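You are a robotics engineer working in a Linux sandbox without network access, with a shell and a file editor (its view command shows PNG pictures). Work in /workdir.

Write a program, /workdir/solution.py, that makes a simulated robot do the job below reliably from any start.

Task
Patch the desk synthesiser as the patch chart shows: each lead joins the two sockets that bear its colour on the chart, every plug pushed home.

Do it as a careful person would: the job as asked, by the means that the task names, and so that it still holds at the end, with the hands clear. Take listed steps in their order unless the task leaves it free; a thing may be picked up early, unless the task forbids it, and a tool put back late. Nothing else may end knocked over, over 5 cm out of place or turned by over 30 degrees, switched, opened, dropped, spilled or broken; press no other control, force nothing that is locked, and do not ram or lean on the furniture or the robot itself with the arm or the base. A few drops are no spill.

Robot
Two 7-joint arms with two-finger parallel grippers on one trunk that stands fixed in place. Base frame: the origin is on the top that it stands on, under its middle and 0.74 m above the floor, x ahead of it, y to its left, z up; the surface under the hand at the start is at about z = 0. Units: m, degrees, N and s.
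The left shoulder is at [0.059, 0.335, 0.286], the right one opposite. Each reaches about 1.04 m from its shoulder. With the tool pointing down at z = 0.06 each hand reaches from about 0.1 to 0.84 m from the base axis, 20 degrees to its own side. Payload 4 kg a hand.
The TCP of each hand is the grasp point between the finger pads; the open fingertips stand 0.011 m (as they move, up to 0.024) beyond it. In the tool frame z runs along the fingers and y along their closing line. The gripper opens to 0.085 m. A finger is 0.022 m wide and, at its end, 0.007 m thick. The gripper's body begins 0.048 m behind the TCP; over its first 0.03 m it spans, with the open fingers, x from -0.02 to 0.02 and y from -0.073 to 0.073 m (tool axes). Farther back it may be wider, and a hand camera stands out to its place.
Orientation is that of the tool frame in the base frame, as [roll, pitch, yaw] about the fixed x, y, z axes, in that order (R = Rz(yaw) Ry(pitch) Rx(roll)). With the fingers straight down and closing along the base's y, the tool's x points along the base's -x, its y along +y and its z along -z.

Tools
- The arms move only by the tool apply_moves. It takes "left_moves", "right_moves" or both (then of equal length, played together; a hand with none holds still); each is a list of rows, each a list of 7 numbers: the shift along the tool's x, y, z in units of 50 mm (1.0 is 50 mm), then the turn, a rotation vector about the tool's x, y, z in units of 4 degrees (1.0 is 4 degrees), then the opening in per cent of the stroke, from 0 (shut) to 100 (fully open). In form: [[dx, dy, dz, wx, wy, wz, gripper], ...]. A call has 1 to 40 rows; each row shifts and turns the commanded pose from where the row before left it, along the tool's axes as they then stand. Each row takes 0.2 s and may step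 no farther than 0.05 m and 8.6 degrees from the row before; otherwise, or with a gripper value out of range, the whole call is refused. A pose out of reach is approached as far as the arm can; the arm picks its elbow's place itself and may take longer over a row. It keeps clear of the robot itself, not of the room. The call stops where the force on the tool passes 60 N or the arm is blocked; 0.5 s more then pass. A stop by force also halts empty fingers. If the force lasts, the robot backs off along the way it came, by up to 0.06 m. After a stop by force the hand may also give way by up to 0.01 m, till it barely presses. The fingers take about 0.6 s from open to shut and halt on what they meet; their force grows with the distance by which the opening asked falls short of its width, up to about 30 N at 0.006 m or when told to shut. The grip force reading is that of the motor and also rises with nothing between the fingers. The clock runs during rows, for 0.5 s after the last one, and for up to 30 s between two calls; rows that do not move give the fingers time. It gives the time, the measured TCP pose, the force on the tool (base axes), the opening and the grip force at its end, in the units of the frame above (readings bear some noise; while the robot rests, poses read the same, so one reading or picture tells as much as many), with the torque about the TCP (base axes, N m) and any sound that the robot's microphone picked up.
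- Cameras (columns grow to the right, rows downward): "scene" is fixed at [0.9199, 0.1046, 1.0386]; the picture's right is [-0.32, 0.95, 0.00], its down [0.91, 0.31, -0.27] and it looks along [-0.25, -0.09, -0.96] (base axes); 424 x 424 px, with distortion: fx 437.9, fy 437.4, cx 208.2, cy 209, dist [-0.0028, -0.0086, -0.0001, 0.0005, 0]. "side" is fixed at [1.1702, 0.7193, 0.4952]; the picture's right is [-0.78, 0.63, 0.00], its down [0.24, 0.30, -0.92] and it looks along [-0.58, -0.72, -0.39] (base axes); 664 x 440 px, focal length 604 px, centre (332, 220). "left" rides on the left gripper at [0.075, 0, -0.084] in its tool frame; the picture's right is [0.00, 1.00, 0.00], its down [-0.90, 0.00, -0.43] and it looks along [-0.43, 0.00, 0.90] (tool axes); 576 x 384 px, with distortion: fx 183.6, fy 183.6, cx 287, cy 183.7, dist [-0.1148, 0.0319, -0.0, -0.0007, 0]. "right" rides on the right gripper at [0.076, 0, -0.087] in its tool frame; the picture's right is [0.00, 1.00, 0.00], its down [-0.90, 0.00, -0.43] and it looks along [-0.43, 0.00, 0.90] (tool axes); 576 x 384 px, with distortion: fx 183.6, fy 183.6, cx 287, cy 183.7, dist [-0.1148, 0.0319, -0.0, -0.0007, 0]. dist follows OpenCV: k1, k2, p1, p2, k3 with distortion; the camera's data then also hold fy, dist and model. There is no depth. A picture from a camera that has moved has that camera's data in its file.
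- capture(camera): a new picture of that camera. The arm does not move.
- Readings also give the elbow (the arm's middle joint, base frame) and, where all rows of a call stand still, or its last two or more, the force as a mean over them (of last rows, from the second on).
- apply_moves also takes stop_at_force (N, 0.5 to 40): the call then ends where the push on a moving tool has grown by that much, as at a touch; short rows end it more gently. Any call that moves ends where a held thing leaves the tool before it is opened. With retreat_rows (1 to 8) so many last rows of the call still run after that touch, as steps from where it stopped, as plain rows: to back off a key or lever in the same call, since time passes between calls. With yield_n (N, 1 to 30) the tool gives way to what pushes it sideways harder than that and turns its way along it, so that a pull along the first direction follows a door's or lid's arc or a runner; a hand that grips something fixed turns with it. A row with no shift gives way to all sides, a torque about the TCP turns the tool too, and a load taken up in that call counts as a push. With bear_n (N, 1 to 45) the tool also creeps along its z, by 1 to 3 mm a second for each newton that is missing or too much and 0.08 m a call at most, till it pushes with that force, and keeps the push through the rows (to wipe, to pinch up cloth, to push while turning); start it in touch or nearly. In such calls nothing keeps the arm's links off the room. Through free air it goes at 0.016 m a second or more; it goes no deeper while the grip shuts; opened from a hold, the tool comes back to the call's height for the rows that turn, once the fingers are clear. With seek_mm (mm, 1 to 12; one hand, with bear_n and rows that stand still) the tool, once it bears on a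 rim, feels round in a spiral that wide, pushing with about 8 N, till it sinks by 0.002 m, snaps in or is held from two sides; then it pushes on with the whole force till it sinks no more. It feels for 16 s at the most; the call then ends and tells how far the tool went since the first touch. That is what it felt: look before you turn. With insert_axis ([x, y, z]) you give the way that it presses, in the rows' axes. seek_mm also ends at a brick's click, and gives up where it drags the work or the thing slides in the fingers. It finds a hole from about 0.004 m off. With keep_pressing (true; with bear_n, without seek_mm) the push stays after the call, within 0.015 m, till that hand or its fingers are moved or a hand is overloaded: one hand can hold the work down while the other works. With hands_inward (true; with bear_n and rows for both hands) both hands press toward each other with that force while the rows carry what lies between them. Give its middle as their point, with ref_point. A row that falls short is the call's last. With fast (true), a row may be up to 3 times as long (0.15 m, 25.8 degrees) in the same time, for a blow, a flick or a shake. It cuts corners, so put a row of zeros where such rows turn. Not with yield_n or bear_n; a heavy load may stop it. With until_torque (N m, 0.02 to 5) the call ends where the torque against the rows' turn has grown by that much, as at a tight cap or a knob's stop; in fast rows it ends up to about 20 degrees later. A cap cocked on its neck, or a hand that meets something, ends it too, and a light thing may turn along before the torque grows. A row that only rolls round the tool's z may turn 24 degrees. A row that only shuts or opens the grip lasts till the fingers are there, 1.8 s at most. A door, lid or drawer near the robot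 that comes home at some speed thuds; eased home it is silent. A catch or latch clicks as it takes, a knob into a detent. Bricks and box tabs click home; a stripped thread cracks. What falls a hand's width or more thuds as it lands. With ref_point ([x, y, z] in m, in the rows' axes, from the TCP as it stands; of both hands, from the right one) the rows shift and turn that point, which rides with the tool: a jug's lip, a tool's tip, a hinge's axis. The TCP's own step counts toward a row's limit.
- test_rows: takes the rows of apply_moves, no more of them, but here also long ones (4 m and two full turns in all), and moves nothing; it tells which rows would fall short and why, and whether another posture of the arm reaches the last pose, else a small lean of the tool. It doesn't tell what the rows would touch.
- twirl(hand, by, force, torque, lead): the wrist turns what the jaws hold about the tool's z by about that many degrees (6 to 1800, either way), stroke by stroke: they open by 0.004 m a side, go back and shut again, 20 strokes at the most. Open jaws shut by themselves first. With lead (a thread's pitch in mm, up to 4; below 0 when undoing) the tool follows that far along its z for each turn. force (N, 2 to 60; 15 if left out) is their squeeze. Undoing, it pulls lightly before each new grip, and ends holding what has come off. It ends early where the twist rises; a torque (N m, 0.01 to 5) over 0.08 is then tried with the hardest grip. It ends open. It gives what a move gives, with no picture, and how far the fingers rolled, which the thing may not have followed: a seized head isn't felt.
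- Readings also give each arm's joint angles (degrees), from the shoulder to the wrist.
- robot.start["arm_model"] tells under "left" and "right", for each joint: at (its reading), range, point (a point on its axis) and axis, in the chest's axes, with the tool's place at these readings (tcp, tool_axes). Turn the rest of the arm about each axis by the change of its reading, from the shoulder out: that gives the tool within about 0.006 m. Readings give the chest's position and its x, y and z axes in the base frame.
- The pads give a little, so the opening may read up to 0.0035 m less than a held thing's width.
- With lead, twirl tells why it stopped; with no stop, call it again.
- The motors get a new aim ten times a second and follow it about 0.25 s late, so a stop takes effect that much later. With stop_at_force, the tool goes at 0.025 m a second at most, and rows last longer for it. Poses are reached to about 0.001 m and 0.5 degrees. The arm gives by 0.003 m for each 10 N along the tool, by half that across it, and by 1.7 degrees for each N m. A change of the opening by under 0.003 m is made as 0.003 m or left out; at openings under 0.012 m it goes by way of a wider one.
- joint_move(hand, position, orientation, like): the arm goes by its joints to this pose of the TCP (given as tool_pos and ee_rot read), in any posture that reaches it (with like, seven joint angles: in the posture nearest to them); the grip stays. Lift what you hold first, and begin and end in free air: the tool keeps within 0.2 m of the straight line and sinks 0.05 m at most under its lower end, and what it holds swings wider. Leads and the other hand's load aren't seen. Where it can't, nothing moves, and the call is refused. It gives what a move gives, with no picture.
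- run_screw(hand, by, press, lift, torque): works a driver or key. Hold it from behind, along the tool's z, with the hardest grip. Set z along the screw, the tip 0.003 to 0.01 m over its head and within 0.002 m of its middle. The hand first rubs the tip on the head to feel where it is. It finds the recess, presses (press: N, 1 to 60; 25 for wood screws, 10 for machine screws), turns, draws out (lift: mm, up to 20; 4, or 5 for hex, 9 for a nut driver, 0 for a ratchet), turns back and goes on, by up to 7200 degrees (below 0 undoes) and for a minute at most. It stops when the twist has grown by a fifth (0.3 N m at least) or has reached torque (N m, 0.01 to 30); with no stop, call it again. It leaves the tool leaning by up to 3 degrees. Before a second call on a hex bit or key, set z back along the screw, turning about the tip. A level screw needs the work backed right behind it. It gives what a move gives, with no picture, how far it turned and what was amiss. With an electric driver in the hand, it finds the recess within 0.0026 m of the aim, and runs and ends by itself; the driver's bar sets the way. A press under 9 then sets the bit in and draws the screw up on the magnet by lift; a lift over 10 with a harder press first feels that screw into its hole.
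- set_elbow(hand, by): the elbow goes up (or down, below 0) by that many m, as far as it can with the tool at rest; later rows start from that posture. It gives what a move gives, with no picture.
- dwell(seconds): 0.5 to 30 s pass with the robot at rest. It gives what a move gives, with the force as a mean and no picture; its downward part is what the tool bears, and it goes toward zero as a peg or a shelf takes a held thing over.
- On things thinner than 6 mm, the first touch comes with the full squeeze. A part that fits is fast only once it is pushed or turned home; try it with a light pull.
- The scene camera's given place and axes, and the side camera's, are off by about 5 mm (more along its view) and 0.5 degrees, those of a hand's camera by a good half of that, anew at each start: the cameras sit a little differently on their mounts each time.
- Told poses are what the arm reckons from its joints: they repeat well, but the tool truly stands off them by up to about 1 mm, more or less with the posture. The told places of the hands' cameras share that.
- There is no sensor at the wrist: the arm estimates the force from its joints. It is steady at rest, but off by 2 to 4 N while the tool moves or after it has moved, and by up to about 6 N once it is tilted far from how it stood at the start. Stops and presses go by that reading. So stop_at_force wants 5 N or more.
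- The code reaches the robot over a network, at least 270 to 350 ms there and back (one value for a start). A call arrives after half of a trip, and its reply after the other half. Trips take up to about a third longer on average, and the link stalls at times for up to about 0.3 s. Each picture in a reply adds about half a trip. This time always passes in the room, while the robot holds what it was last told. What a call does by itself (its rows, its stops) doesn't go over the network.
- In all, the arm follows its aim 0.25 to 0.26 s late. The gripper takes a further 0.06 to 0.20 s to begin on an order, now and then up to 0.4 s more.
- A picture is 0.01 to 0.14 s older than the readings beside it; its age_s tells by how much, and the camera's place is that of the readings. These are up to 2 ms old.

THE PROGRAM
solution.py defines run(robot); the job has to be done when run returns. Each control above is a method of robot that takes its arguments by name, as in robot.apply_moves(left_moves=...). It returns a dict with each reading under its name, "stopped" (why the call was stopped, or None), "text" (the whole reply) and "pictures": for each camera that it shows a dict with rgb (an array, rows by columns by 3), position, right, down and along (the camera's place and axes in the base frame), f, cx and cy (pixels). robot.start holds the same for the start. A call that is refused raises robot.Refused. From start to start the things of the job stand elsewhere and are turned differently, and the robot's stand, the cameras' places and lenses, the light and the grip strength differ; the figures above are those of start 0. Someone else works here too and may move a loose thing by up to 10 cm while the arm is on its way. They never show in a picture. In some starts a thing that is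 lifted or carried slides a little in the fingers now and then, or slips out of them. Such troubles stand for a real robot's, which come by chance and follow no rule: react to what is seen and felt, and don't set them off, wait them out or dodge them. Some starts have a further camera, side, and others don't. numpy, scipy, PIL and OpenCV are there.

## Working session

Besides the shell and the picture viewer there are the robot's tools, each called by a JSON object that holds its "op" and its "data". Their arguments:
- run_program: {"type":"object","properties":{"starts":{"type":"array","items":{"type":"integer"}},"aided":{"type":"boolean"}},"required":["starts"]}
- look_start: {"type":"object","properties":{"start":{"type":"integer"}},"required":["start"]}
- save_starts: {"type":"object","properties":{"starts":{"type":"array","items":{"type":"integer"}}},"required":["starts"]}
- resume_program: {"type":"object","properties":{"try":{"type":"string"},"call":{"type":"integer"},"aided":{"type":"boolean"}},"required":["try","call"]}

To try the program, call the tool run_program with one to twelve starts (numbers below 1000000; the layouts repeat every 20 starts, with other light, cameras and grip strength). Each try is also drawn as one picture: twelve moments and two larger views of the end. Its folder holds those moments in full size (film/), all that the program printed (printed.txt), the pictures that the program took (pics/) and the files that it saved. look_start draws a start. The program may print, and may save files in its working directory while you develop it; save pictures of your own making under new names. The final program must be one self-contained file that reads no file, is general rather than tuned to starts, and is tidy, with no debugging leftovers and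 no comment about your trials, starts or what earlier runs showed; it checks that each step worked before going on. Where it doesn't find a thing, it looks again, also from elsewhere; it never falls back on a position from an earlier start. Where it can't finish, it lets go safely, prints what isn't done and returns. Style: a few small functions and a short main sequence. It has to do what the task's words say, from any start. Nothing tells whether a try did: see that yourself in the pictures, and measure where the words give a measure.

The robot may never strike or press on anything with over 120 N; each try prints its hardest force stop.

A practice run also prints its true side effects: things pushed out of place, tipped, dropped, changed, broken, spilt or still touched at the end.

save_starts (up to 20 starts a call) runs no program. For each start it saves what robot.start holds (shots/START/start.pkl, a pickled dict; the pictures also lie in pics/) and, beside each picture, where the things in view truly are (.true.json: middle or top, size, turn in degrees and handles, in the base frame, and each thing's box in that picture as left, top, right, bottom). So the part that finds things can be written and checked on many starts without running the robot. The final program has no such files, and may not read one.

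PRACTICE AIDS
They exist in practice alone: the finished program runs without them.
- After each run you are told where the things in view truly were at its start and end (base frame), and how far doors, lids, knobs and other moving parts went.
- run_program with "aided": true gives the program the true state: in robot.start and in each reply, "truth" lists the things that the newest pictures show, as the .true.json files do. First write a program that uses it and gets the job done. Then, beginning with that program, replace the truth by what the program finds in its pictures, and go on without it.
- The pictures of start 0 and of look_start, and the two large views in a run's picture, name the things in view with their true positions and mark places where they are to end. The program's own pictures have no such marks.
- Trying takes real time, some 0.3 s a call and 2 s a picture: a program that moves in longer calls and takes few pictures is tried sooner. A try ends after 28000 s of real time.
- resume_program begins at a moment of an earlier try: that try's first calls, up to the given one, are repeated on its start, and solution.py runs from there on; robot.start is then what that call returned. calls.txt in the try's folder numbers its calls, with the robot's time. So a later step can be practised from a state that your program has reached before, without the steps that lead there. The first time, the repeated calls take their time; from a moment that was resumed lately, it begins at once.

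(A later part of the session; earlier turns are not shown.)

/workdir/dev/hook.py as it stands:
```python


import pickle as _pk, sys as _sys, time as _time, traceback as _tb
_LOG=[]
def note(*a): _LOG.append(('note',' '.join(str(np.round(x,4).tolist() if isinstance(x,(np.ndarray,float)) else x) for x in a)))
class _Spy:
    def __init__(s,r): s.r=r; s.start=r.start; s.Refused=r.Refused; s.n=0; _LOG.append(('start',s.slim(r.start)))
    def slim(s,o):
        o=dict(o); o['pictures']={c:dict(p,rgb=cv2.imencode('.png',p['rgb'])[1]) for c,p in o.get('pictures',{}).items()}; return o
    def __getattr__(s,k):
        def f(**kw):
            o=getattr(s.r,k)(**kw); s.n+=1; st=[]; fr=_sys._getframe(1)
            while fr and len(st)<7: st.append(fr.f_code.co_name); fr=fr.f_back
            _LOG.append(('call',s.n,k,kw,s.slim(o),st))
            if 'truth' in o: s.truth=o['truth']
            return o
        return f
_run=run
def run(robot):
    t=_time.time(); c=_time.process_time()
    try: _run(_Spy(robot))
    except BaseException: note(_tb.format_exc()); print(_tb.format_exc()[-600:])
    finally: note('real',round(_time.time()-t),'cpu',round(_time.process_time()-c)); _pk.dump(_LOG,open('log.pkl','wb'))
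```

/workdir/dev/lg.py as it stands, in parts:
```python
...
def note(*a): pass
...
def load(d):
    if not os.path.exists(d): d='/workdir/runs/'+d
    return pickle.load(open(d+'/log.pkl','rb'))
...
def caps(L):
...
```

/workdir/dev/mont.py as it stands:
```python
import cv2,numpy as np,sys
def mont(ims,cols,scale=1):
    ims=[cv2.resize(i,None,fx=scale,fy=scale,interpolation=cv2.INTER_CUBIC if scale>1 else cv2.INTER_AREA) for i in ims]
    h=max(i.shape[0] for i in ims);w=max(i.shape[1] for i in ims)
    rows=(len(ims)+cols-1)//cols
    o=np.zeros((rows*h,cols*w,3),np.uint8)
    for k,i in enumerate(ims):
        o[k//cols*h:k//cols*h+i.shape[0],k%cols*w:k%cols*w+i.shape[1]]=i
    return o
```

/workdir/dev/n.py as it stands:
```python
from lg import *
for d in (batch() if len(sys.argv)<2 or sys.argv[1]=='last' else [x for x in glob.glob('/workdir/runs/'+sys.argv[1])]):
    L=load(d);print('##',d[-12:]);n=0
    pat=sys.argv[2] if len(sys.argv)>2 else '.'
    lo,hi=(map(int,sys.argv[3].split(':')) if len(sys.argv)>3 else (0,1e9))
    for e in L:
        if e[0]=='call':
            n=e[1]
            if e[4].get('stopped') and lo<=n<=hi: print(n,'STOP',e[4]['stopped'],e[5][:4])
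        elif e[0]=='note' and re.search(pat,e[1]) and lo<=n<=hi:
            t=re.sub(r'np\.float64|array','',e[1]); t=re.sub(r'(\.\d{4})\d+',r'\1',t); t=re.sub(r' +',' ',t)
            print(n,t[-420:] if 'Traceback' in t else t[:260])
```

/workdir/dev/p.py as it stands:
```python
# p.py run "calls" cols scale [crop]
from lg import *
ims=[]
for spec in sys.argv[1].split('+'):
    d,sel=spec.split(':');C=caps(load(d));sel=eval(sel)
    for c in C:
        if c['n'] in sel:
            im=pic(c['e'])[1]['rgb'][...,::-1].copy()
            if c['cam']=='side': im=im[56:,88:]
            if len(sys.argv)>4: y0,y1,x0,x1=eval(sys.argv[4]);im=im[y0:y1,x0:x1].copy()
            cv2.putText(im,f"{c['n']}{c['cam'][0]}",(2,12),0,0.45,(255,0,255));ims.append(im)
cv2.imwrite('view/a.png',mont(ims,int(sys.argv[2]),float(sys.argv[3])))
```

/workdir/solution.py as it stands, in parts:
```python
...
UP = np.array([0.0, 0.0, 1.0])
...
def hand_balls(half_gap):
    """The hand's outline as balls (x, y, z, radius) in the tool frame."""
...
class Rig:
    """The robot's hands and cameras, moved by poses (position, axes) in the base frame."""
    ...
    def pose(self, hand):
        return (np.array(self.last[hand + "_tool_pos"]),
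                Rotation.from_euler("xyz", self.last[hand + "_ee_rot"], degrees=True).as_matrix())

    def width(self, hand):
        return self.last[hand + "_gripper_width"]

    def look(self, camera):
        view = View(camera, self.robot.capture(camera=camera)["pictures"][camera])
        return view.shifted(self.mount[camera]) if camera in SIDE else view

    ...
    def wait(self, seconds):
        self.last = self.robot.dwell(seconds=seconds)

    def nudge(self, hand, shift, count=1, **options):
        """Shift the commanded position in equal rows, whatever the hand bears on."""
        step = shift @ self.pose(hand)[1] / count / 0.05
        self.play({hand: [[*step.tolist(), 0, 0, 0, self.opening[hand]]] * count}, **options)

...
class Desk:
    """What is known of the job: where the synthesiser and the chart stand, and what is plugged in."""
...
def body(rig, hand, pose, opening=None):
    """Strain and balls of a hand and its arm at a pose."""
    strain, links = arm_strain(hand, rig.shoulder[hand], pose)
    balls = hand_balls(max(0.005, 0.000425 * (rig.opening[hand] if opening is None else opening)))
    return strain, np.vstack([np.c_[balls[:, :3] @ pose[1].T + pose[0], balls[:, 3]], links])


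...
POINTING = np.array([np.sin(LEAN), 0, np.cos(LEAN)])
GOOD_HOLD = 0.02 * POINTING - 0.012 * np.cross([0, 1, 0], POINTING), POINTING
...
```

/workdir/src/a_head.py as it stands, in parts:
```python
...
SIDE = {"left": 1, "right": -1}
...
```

View /workdir/view/a.png

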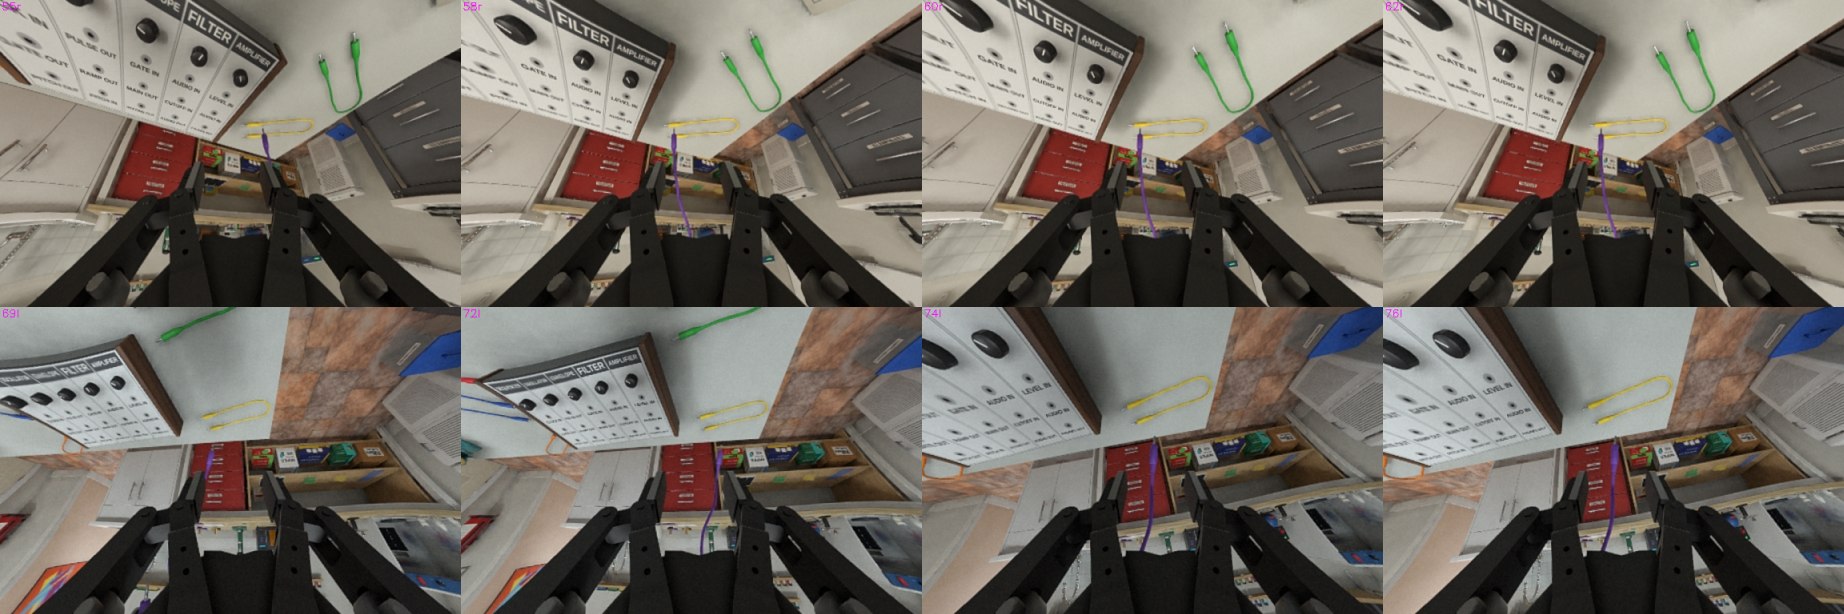

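```bash
cd /workdir; cat > dev/c.py <<'E'
# c.py run lo:hi [colour]
from lg import *
L=load(sys.argv[1]);lo,hi=map(int,sys.argv[2].split(':'));col=sys.argv[3] if len(sys.argv)>3 else None
for e in L:
    if e[0]=='call' and lo<=e[1]<=hi:
        r=e[4];s=f"{e[1]} {e[2][:5]} {'<'.join(x for x in e[5][:5] if x not in('play','look','run','patch','move'))[:40]}"
        if 'clock' in r:
            hs=[h for h in SIDE if h+'_moves' in e[3]]
            s+=f" t{r['clock']:.0f}"+''.join(f" {h[0].upper()}{len(e[3][h+'_moves'])} {np.round(np.array(r[h+'_tool_pos'])*1000).astype(int).tolist()} w{r[h+'_gripper_width']*1000:.1f} F{np.round(r[h+'_contact_force']).astype(int).tolist()}"+(f" q{np.round(r[h+'_joint angles']).astype(int).tolist()}" if len(sys.argv)>4 else '') for h in hs)
            x=[l for l in r['text'].split('\n') if not l.startswith(('left_','right_','chest','clock'))]
            if x: s+=' '+' '.join(x)[:200]
        if col and r.get('truth') and e[2]=='capture': s+=' '+str([(np.round(np.array(t['centre'])*1000).astype(int).tolist(),t['tilt']) for t in r['truth'] if t['name']==col+' plug'])
        print(s.replace(', ',','))
E
python3 dev/c.py 012_start0 52:66 purple; python3 dev/c.py 012_start4 69:80 purple;  python3 dev/c.py 012_start3 78:93 purple q
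```

```text
52 apply travel<find_dangling<take_dangling t96 R23 [535,164,189] w51.2 F[2,1,4] right joints allow a turn about the tool's z of: [360.0,-60.0]
53 apply travel<find_dangling<take_dangling t97 R2 [532,164,191] w51.2 F[1,0,3] right joints allow a turn about the tool's z of: [360.0,-60.0]
54 dwell wait<find_dangling<take_dangling<take_bo t99
55 captu find_dangling<take_dangling<take_both []
56 apply travel<find_dangling<take_dangling t101 R3 [490,244,190] w51.2 F[2,1,3] right joints allow a turn about the tool's z of: [360.0,-60.0]
57 dwell wait<find_dangling<take_dangling<take_bo t102
58 captu find_dangling<take_dangling<take_both []
59 apply take_dangling<take_both t105 R7 [505,242,181] w51.2 F[0,0,3] right hand out of reach,approached as far as the arm can: row 3 (row 3: the arm would meet the other arm; short by 0.016 m and 1.0 degrees) right joints allow a turn about the tool's z of: [160.0,-6
60 captu take_dangling<take_both []
61 apply take_dangling<take_both t107 R7 [505,243,180] w51.2 F[1,-1,4] right hand out of reach,approached as far as the arm can: row 2 (row 2: the arm would meet the other arm; short by 0.012 m and 1.0 degrees) right joints allow a turn about the tool's z of: [0.0,-60.
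62 captu take_dangling<take_both []
63 apply take_dangling<take_both t112 R17 [567,255,117] w51.2 F[1,0,3] right hand out of reach,approached as far as the arm can: row 14 (row 14: the arm would meet the other arm; short by 0.005 m and 0.0 degrees) right joints allow a turn about the tool's z of: [0.0,-6
64 apply grip<take_dangling<take_both t114 R1 [567,254,117] w5.6 F[2,-1,3] right joints allow a turn about the tool's z of: [0.0,-60.0]
65 apply grip<take_dangling<take_both t115 R1 [567,254,117] w51.2 F[2,-1,3] right joints allow a turn about the tool's z of: [0.0,-60.0]
66 apply take_dangling<take_both t117 R4 [523,236,181] w51.2 F[1,0,3] right joints allow a turn about the tool's z of: [360.0,-70.0]
69 captu find_dangling<take_dangling<take_both []
70 apply travel<find_dangling<take_dangling t123 L3 [493,220,240] w50.8 F[1,1,0] left joints allow a turn about the tool's z of: [70.0,-330.0]
71 dwell wait<find_dangling<take_dangling<take_bo t125
72 captu find_dangling<take_dangling<take_both []
73 apply take_dangling<take_both t128 L10 [573,254,200] w50.8 F[-1,1,1] left hand out of reach,approached as far as the arm can: row 8 (row 8: the arm would meet the other arm; short by 0.013 m and 1.0 degrees) left joints allow a turn about the tool's z of: [60.0,0.0]
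74 captu take_dangling<take_both []
75 apply take_dangling<take_both t130 L4 [573,254,200] w50.8 F[-1,1,1] left hand out of reach,approached as far as the arm can: row 1 (row 1: the arm would meet the other arm; short by 0.007 m and 2.0 degrees) left joints allow a turn about the tool's z of: [60.0,0.0]
76 captu take_dangling<take_both []
77 apply take_dangling<take_both t132 L11 [573,254,200] w50.8 F[-1,1,1] left hand out of reach,approached as far as the arm can: row 2 (row 2: the arm would meet the other arm; short by 0.004 m and 1.0 degrees) left joints allow a turn about the tool's z of: [60.0,0.0]
78 apply grip<take_dangling<take_both t134 L1 [573,254,200] w0.0 F[-1,1,1] left joints allow a turn about the tool's z of: [60.0,0.0]
79 apply grip<take_dangling<take_both t135 L1 [573,254,200] w51.1 F[-1,1,1] left joints allow a turn about the tool's z of: [60.0,0.0]
80 apply take_dangling<take_both t136 L4 [532,249,267] w51.7 F[-1,3,-7] left joints allow a turn about the tool's z of: [60.0,-320.0]
78 apply grip<take_dangling<take_both t139 L1 [573,248,181] w9.6 F[-1,0,1] q[151,-30,128,112,55,34,133] left joints allow a turn about the tool's z of: [60.0,-30.0]
79 apply  t141 L5 [572,287,240] w9.6 F[-1,0,0] q[137,-27,117,108,44,41,148] R5 [574,157,239] w9.6 F[-1,-3,0] q[30,39,-31,84,60,35,119] left joints allow a turn about the tool's z of: [50.0,-360.0] right joints allow a turn about the tool's z of: [360.0,-60.0]
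80 apply  t143 L6 [625,162,218] w9.6 F[-1,0,1] q[165,-36,128,95,52,48,132] R6 [628,31,220] w9.6 F[-2,-3,0] q[12,36,-33,94,60,23,128] left joints allow a turn about the tool's z of: [50.0,-320.0] right joints allow a turn about the tool's z of: [360.0,-50.0]
81 apply inspect t145 L4 [716,150,180] w9.6 F[-1,0,0] q[172,-41,142,96,81,27,107] R4 [636,63,171] w9.6 F[0,-3,1] q[21,41,-24,92,67,18,118] left joints allow a turn about the tool's z of: [70.0,-280.0] right joints allow a turn about the tool's z of: [360.0,-60.0]
82 captu measure_hold<inspect []
83 captu measure_hold<inspect []
84 apply inspect t149 L5 [594,130,174] w9.6 F[-1,0,0] q[155,-37,125,119,107,20,96] R5 [678,45,181] w9.6 F[-2,-4,-1] q[22,43,-23,85,63,26,116] left joints allow a turn about the tool's z of: [150.0,-290.0] right joints allow a turn about the tool's z of: [360.0,-60.0]
85 captu measure_hold<inspect []
86 captu measure_hold<inspect []
87 apply plug_in t153 L4 [592,128,163] w9.6 F[-1,0,0] q[160,-39,125,119,108,30,84] R4 [608,-6,161] w9.6 F[0,-2,1] q[23,34,-10,105,80,5,104] left joints allow a turn about the tool's z of: [110.0,-290.0] right joints allow a turn about the tool's z of: [360.0,-80.0]
88 apply find_hole<plug_in t155 L6 [591,128,111] w9.6 F[-1,-1,0] q[162,-48,125,122,124,38,72] left joints allow a turn about the tool's z of: [120.0,-300.0]
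89 captu measure_hold<find_hole<plug_in []
90 apply find_hole<plug_in t157 L2 [597,127,103] w9.6 F[0,0,-1] q[162,-49,126,121,124,38,73] left joints allow a turn about the tool's z of: [120.0,-300.0]
91 captu measure_hold<find_hole<plug_in []
92 apply find_hole<plug_in t159 L2 [596,127,102] w9.6 F[0,0,-1] q[162,-50,126,121,124,38,73] left joints allow a turn about the tool's z of: [120.0,-300.0]
93 apply nudge<find_hole<plug_in t160 L4 [597,128,100] w9.6 F[-2,0,7] q[162,-50,126,121,125,39,72] left joints allow a turn about the tool's z of: [120.0,-300.0]
```

```bash
cd /workdir; python3 - <<'E'
s=open('dev/hook.py').read()
s=s.replace("_LOG.append(('call',s.n,k,kw,s.slim(o),st))","_LOG.append(('call',s.n,k,kw,s.slim(o),st,_snap()))")
s=s.replace("class _Spy:","""_OBJ={}
def _keep(cls):
    init=cls.__init__
    def f(s,*a,**k): _OBJ[cls.__name__]=s; init(s,*a,**k)
    cls.__init__=f
_keep(Rig);_keep(Desk)
def _snap(): return _pk.dumps({n:{k:v for k,v in vars(o).items() if k not in('robot','last')} for n,o in _OBJ.items()})
def resume(robot):
    import base64
    st=_pk.loads(base64.b64decode(STATE)); rig=Rig.__new__(Rig); desk=Desk.__new__(Desk)
    vars(rig).update(st['Rig']); vars(desk).update(st['Desk']); rig.robot=robot; _OBJ.update(Rig=rig,Desk=desk); rig.wait(0.5)
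    for h in SIDE: note('mount',h,rig.mount[h],desk.synth)
    return rig,desk
class _Spy:""")
open('dev/hook.py','w').write(s)
E
cat > dev/state.py <<'E'
from lg import *
import base64
L=load(sys.argv[1]);n=int(sys.argv[2])
e=[e for e in L if e[0]=='call' and e[1]>=n][:2][-1]
print(f"\nSTATE={base64.b64encode(e[6])!r}\n")
E
cat > dev/build.sh <<'E'
#!/bin/bash
# usage: build.sh main.py [run call]
cd /workdir; cat src/[a-y]_*.py $1 dev/hook.py > solution.py; [ -n "$2" ] && python3 dev/state.py $2 $3 >> solution.py; python3 -c "import solution" ; wc -l solution.py
E
cat > dev/t9.py <<'E'
from lg import *
import base64
for d,ns in(('012_start0',(59,61,63)),('012_start4',(73,75)),('012_start3',(60,62,77,81,84))):
    L=load(d)
    class R: start=L[0][1]
    rig=Rig(R)
    for e in L:
        if e[0]=='call' and e[1] in ns and 'clock' in e[4]:
            rig.last=e[4];A,B=[body(rig,h,rig.pose(h),rig.width(h)/0.00085)[1] for h in SIDE]
            g=np.linalg.norm(A[:,None,:3]-B[:,:3],axis=-1)-A[:,3:]-B[:,3];i,j=np.unravel_index(g.argmin(),g.shape)
            def seg(h):p,R_=rig.pose(h);return p-np.linspace(0,0.31,32)[:,None]*R_[:,2]
            D=np.linalg.norm(seg('left')[:,None]-seg('right'),axis=-1);a,b=np.unravel_index(D.argmin(),D.shape)
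            print(d,e[1],round(g.min(),3),hand_balls(0.01)[min(i,24)],hand_balls(0.01)[min(j,24)],i,j,'axes',D.min().round(3),a,b,'meet' in e[4]['text'])
L=load('012_start3')
print([(e[1],np.round(e[4]['left_joint angles']).astype(int).tolist()) for e in L if e[0]=='call' and 'clock' in e[4] and 'left_moves' in e[3] and e[1]<78])
C=caps(L)[-1]
st={'Rig':dict(cameras=['scene','side'],opening={'left':0,'right':0},mount=C['mount'],shoulder=rig.shoulder,held={'left':((GOOD_HOLD[0]+0.004*POINTING-0.0025*np.cross([0,1,0],POINTING)),POINTING),'right':GOOD_HOLD}),'Desk':dict(synth=C['synth'],chart=np.array([0.38,0.04,0,0]),patches={},seated=set())}
open('dev/st.py','w').write(f"\nSTATE={base64.b64encode(pickle.dumps(st))!r}\n")
E
python3 dev/t9.py
cat > dev/m3.py <<'E'
def run(robot):
    rig,desk=resume(robot); h='left'; rig.look(h)
    f0=np.array(rig.last[h+'_contact_force']); p0=rig.pose(h)[0]; f0=np.array([-0.3,0,0])
    for k in range(14):
        f=np.array(rig.last[h+'_contact_force'])-f0
        rig.nudge(h,-0.003*UP+f*[1,1,0]*0.0003,3)
        note('push',np.round((rig.pose(h)[0]-p0)*1000,1),rig.last[h+'_contact_force'],rig.last[h+'_ft_torque'],rig.width(h),'snap' in rig.last['text'])
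        rig.look(h)
        if 'snap' in rig.last['text'] or rig.last[h+'_contact_force'][2]>42: break
E
cat dev/st.py >> dev/m3.py; dev/build.sh dev/m3.py
```

```text
012_start0 59 -0.006 [ 0.    -0.048 -0.062  0.021] [ 0.     0.    -0.175  0.045] 14 21 axes 0.086 0 12 True
012_start0 61 -0.006 [ 0.    -0.048 -0.062  0.021] [ 0.     0.    -0.215  0.045] 14 22 axes 0.086 0 12 True
012_start0 63 0.001 [ 0.    -0.048 -0.062  0.021] [ 0.     0.    -0.295  0.045] 14 24 axes 0.09 0 20 True
012_start4 73 -0.008 [ 0.     0.    -0.215  0.045] [ 0.     0.048 -0.062  0.021] 22 6 axes 0.092 14 0 True
012_start4 75 -0.008 [ 0.     0.    -0.215  0.045] [ 0.     0.048 -0.062  0.021] 22 6 axes 0.092 14 0 True
012_start3 62 0.025 [ 0.    -0.048 -0.062  0.021] [ 0.     0.    -0.295  0.045] 14 39 axes 0.108 0 21 False
012_start3 77 -0.01 [ 0.     0.    -0.215  0.045] [ 0.     0.048 -0.062  0.021] 22 6 axes 0.092 16 0 False
012_start3 81 0.035 [ 0.055 -0.028 -0.157  0.022] [ 0.     0.048 -0.062  0.021] 15 6 axes 0.114 3 0 False
012_start3 84 0.041 [ 0.    -0.033 -0.036  0.018] [ 0.     0.048 -0.062  0.021] 13 6 axes 0.117 0 3 False
[(1, [24, 12, -17, 88, 4, 81, 138]), (2, [-17, 7, 17, 97, -2, 76, 169]), (4, [18, 44, 9, 67, -18, 70, 99]), (7, [30, 47, 8, 64, -2, 68, 111]), (10, [22, 50, 0, 59, 3, 67, 146]), (13, [27, 37, 0, 89, 14, 31, 152]), (16, [31, 40, 0, 97, 22, 9, 153]), (19, [25, 32, -8, 91, 22, 23, 156]), (20, [-22, 7, 12, 97, -1, 76, 168]), (39, [6, 31, 14, 95, -9, 54, 99]), (40, [7, 34, 14, 97, -10, 50, 101]), (42, [15, 41, 13, 88, -10, 52, 91]), (43, [14, 44, 13, 90, -12, 48, 93]), (45, [14, 46, 11, 91, -12, 44, 96]), (46, [14, 48, 11, 92, -12, 42, 96]), (47, [14, 48, 11, 92, -12, 42, 96]), (48, [14, 44, 11, 90, -10, 47, 95]), (49, [14, 29, 14, 55, -7, 96, 91]), (50, [20, -6, 6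, 113, 7, 34, 170]), (63, [129, -15, 122, 118, 32, 16, 159]), (64, [173, -19, 171, 124, 48, -3, 140]), (65, [171, -19, 169, 124, 48, -2, 139]), (66, [110, -9, 102, 128, 32, 12, 155]), (67, [112, -17, 102, 125, 39, 23, 153]), (70, [136, -11, 114, 125, 40, 24, 136]), (73, [143, -22, 124, 119, 54, 26, 133]), (75, [150, -27, 128, 114, 55, 31, 132]), (77, [151, -30, 128, 112, 55, 34, 133])]
1060 solution.py
```

{"op": "resume_program", "data": {"try": "012_start3", "call": 96}}

```text
start 3: the program ran to its end; ended at 178 s after 14 calls; force stops 0; side effects: patch purple a is still touched; patch purple b is still touched; picture: runs/013_start3/film.png
truly, at the start (base frame, m): red patch lead middle [0.488, -0.327, 0.002]; red plug middle [0.491, -0.236, 0.005], turned -160.0 degrees; red plug middle [0.448, -0.245, 0.005], turned -167.0 degrees; yellow patch lead middle [0.637, 0.313, 0.002]; yellow plug middle [0.675, 0.23, 0.005], turned -161.0 degrees; yellow plug middle [0.632, 0.222, 0.005], turned -166.0 degrees; blue patch lead middle [0.588, -0.272, 0.002]; blue plug middle [0.578, -0.182, 0.005], turned 15.0 degrees; blue plug middle [0.537, -0.197, 0.005], turned -156.0 degrees; green patch lead middle [0.46, 0.298, 0.002]; green plug middle [0.461, 0.207, 0.005], turned 169.0 degrees; green plug middle [0.418, 0.216, 0.005], turned -97.0 degrees; orange patch lead middle [0.672, -0.316, 0.002]; orange plug middle [0.68, -0.225, 0.005], turned -168.0 degrees; orange plug middle [0.637, -0.232, 0.005], turned -170.0 degrees; purple patch lead middle [0.556, 0.35, 0.002]
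truly, at the end (base frame, m): red patch lead middle [0.488, -0.327, 0.002]; red plug middle [0.491, -0.236, 0.005], turned -160.0 degrees; red plug middle [0.448, -0.245, 0.005], turned -167.0 degrees; yellow patch lead middle [0.637, 0.313, 0.002]; yellow plug middle [0.675, 0.23, 0.005], turned -161.0 degrees; yellow plug middle [0.632, 0.222, 0.005], turned -166.0 degrees; blue patch lead middle [0.588, -0.272, 0.002]; blue plug middle [0.578, -0.182, 0.005], turned 15.0 degrees; blue plug middle [0.537, -0.197, 0.005], turned -156.0 degrees; green patch lead middle [0.46, 0.298, 0.002]; green plug middle [0.461, 0.207, 0.005], turned 169.0 degrees; green plug middle [0.418, 0.216, 0.005], turned -97.0 degrees; orange patch lead middle [0.672, -0.316, 0.002]; orange plug middle [0.68, -0.225, 0.005], turned -168.0 degrees; orange plug middle [0.637, -0.232, 0.005], turned -170.0 degrees; purple patch lead middle [0.618, 0.08, 0.175]
```

```bash
cd /workdir; python3 dev/n.py last push; python3 dev/p.py "013_start3:range(0,40)" 6 3.2 "(150,270,245,335)"
```

```text
## s/013_start3
3 push [0.2, -0.1, -1.6] [-0.6, 1.4, 4.8] [-0.1, -0.29, 0.14] 0.0096 False
5 push [0.0, -0.2, -4.6] [-1.2, 1.8, 4.0] [-0.24, -0.46, 0.21] 0.0096 False
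7 push [0.2, -0.1, -5.4] [-1.4, 1.4, 7.8] [-0.19, -0.51, 0.13] 0.0096 False
9 push [-0.2, -0.1, -6.2] [-2.1, 1.0, 11.5] [-0.2, -0.52, 0.11] 0.0096 False
11 push [0.2, -0.4, -7.3] [-2.1, 1.3, 16.0] [-0.19, -0.59, 0.18] 0.0096 False
13 push [0.0, 0.2, -11.2] [-0.6, 0.7, 13.6] [-0.18, -0.63, 0.12] 0.0096 True
```

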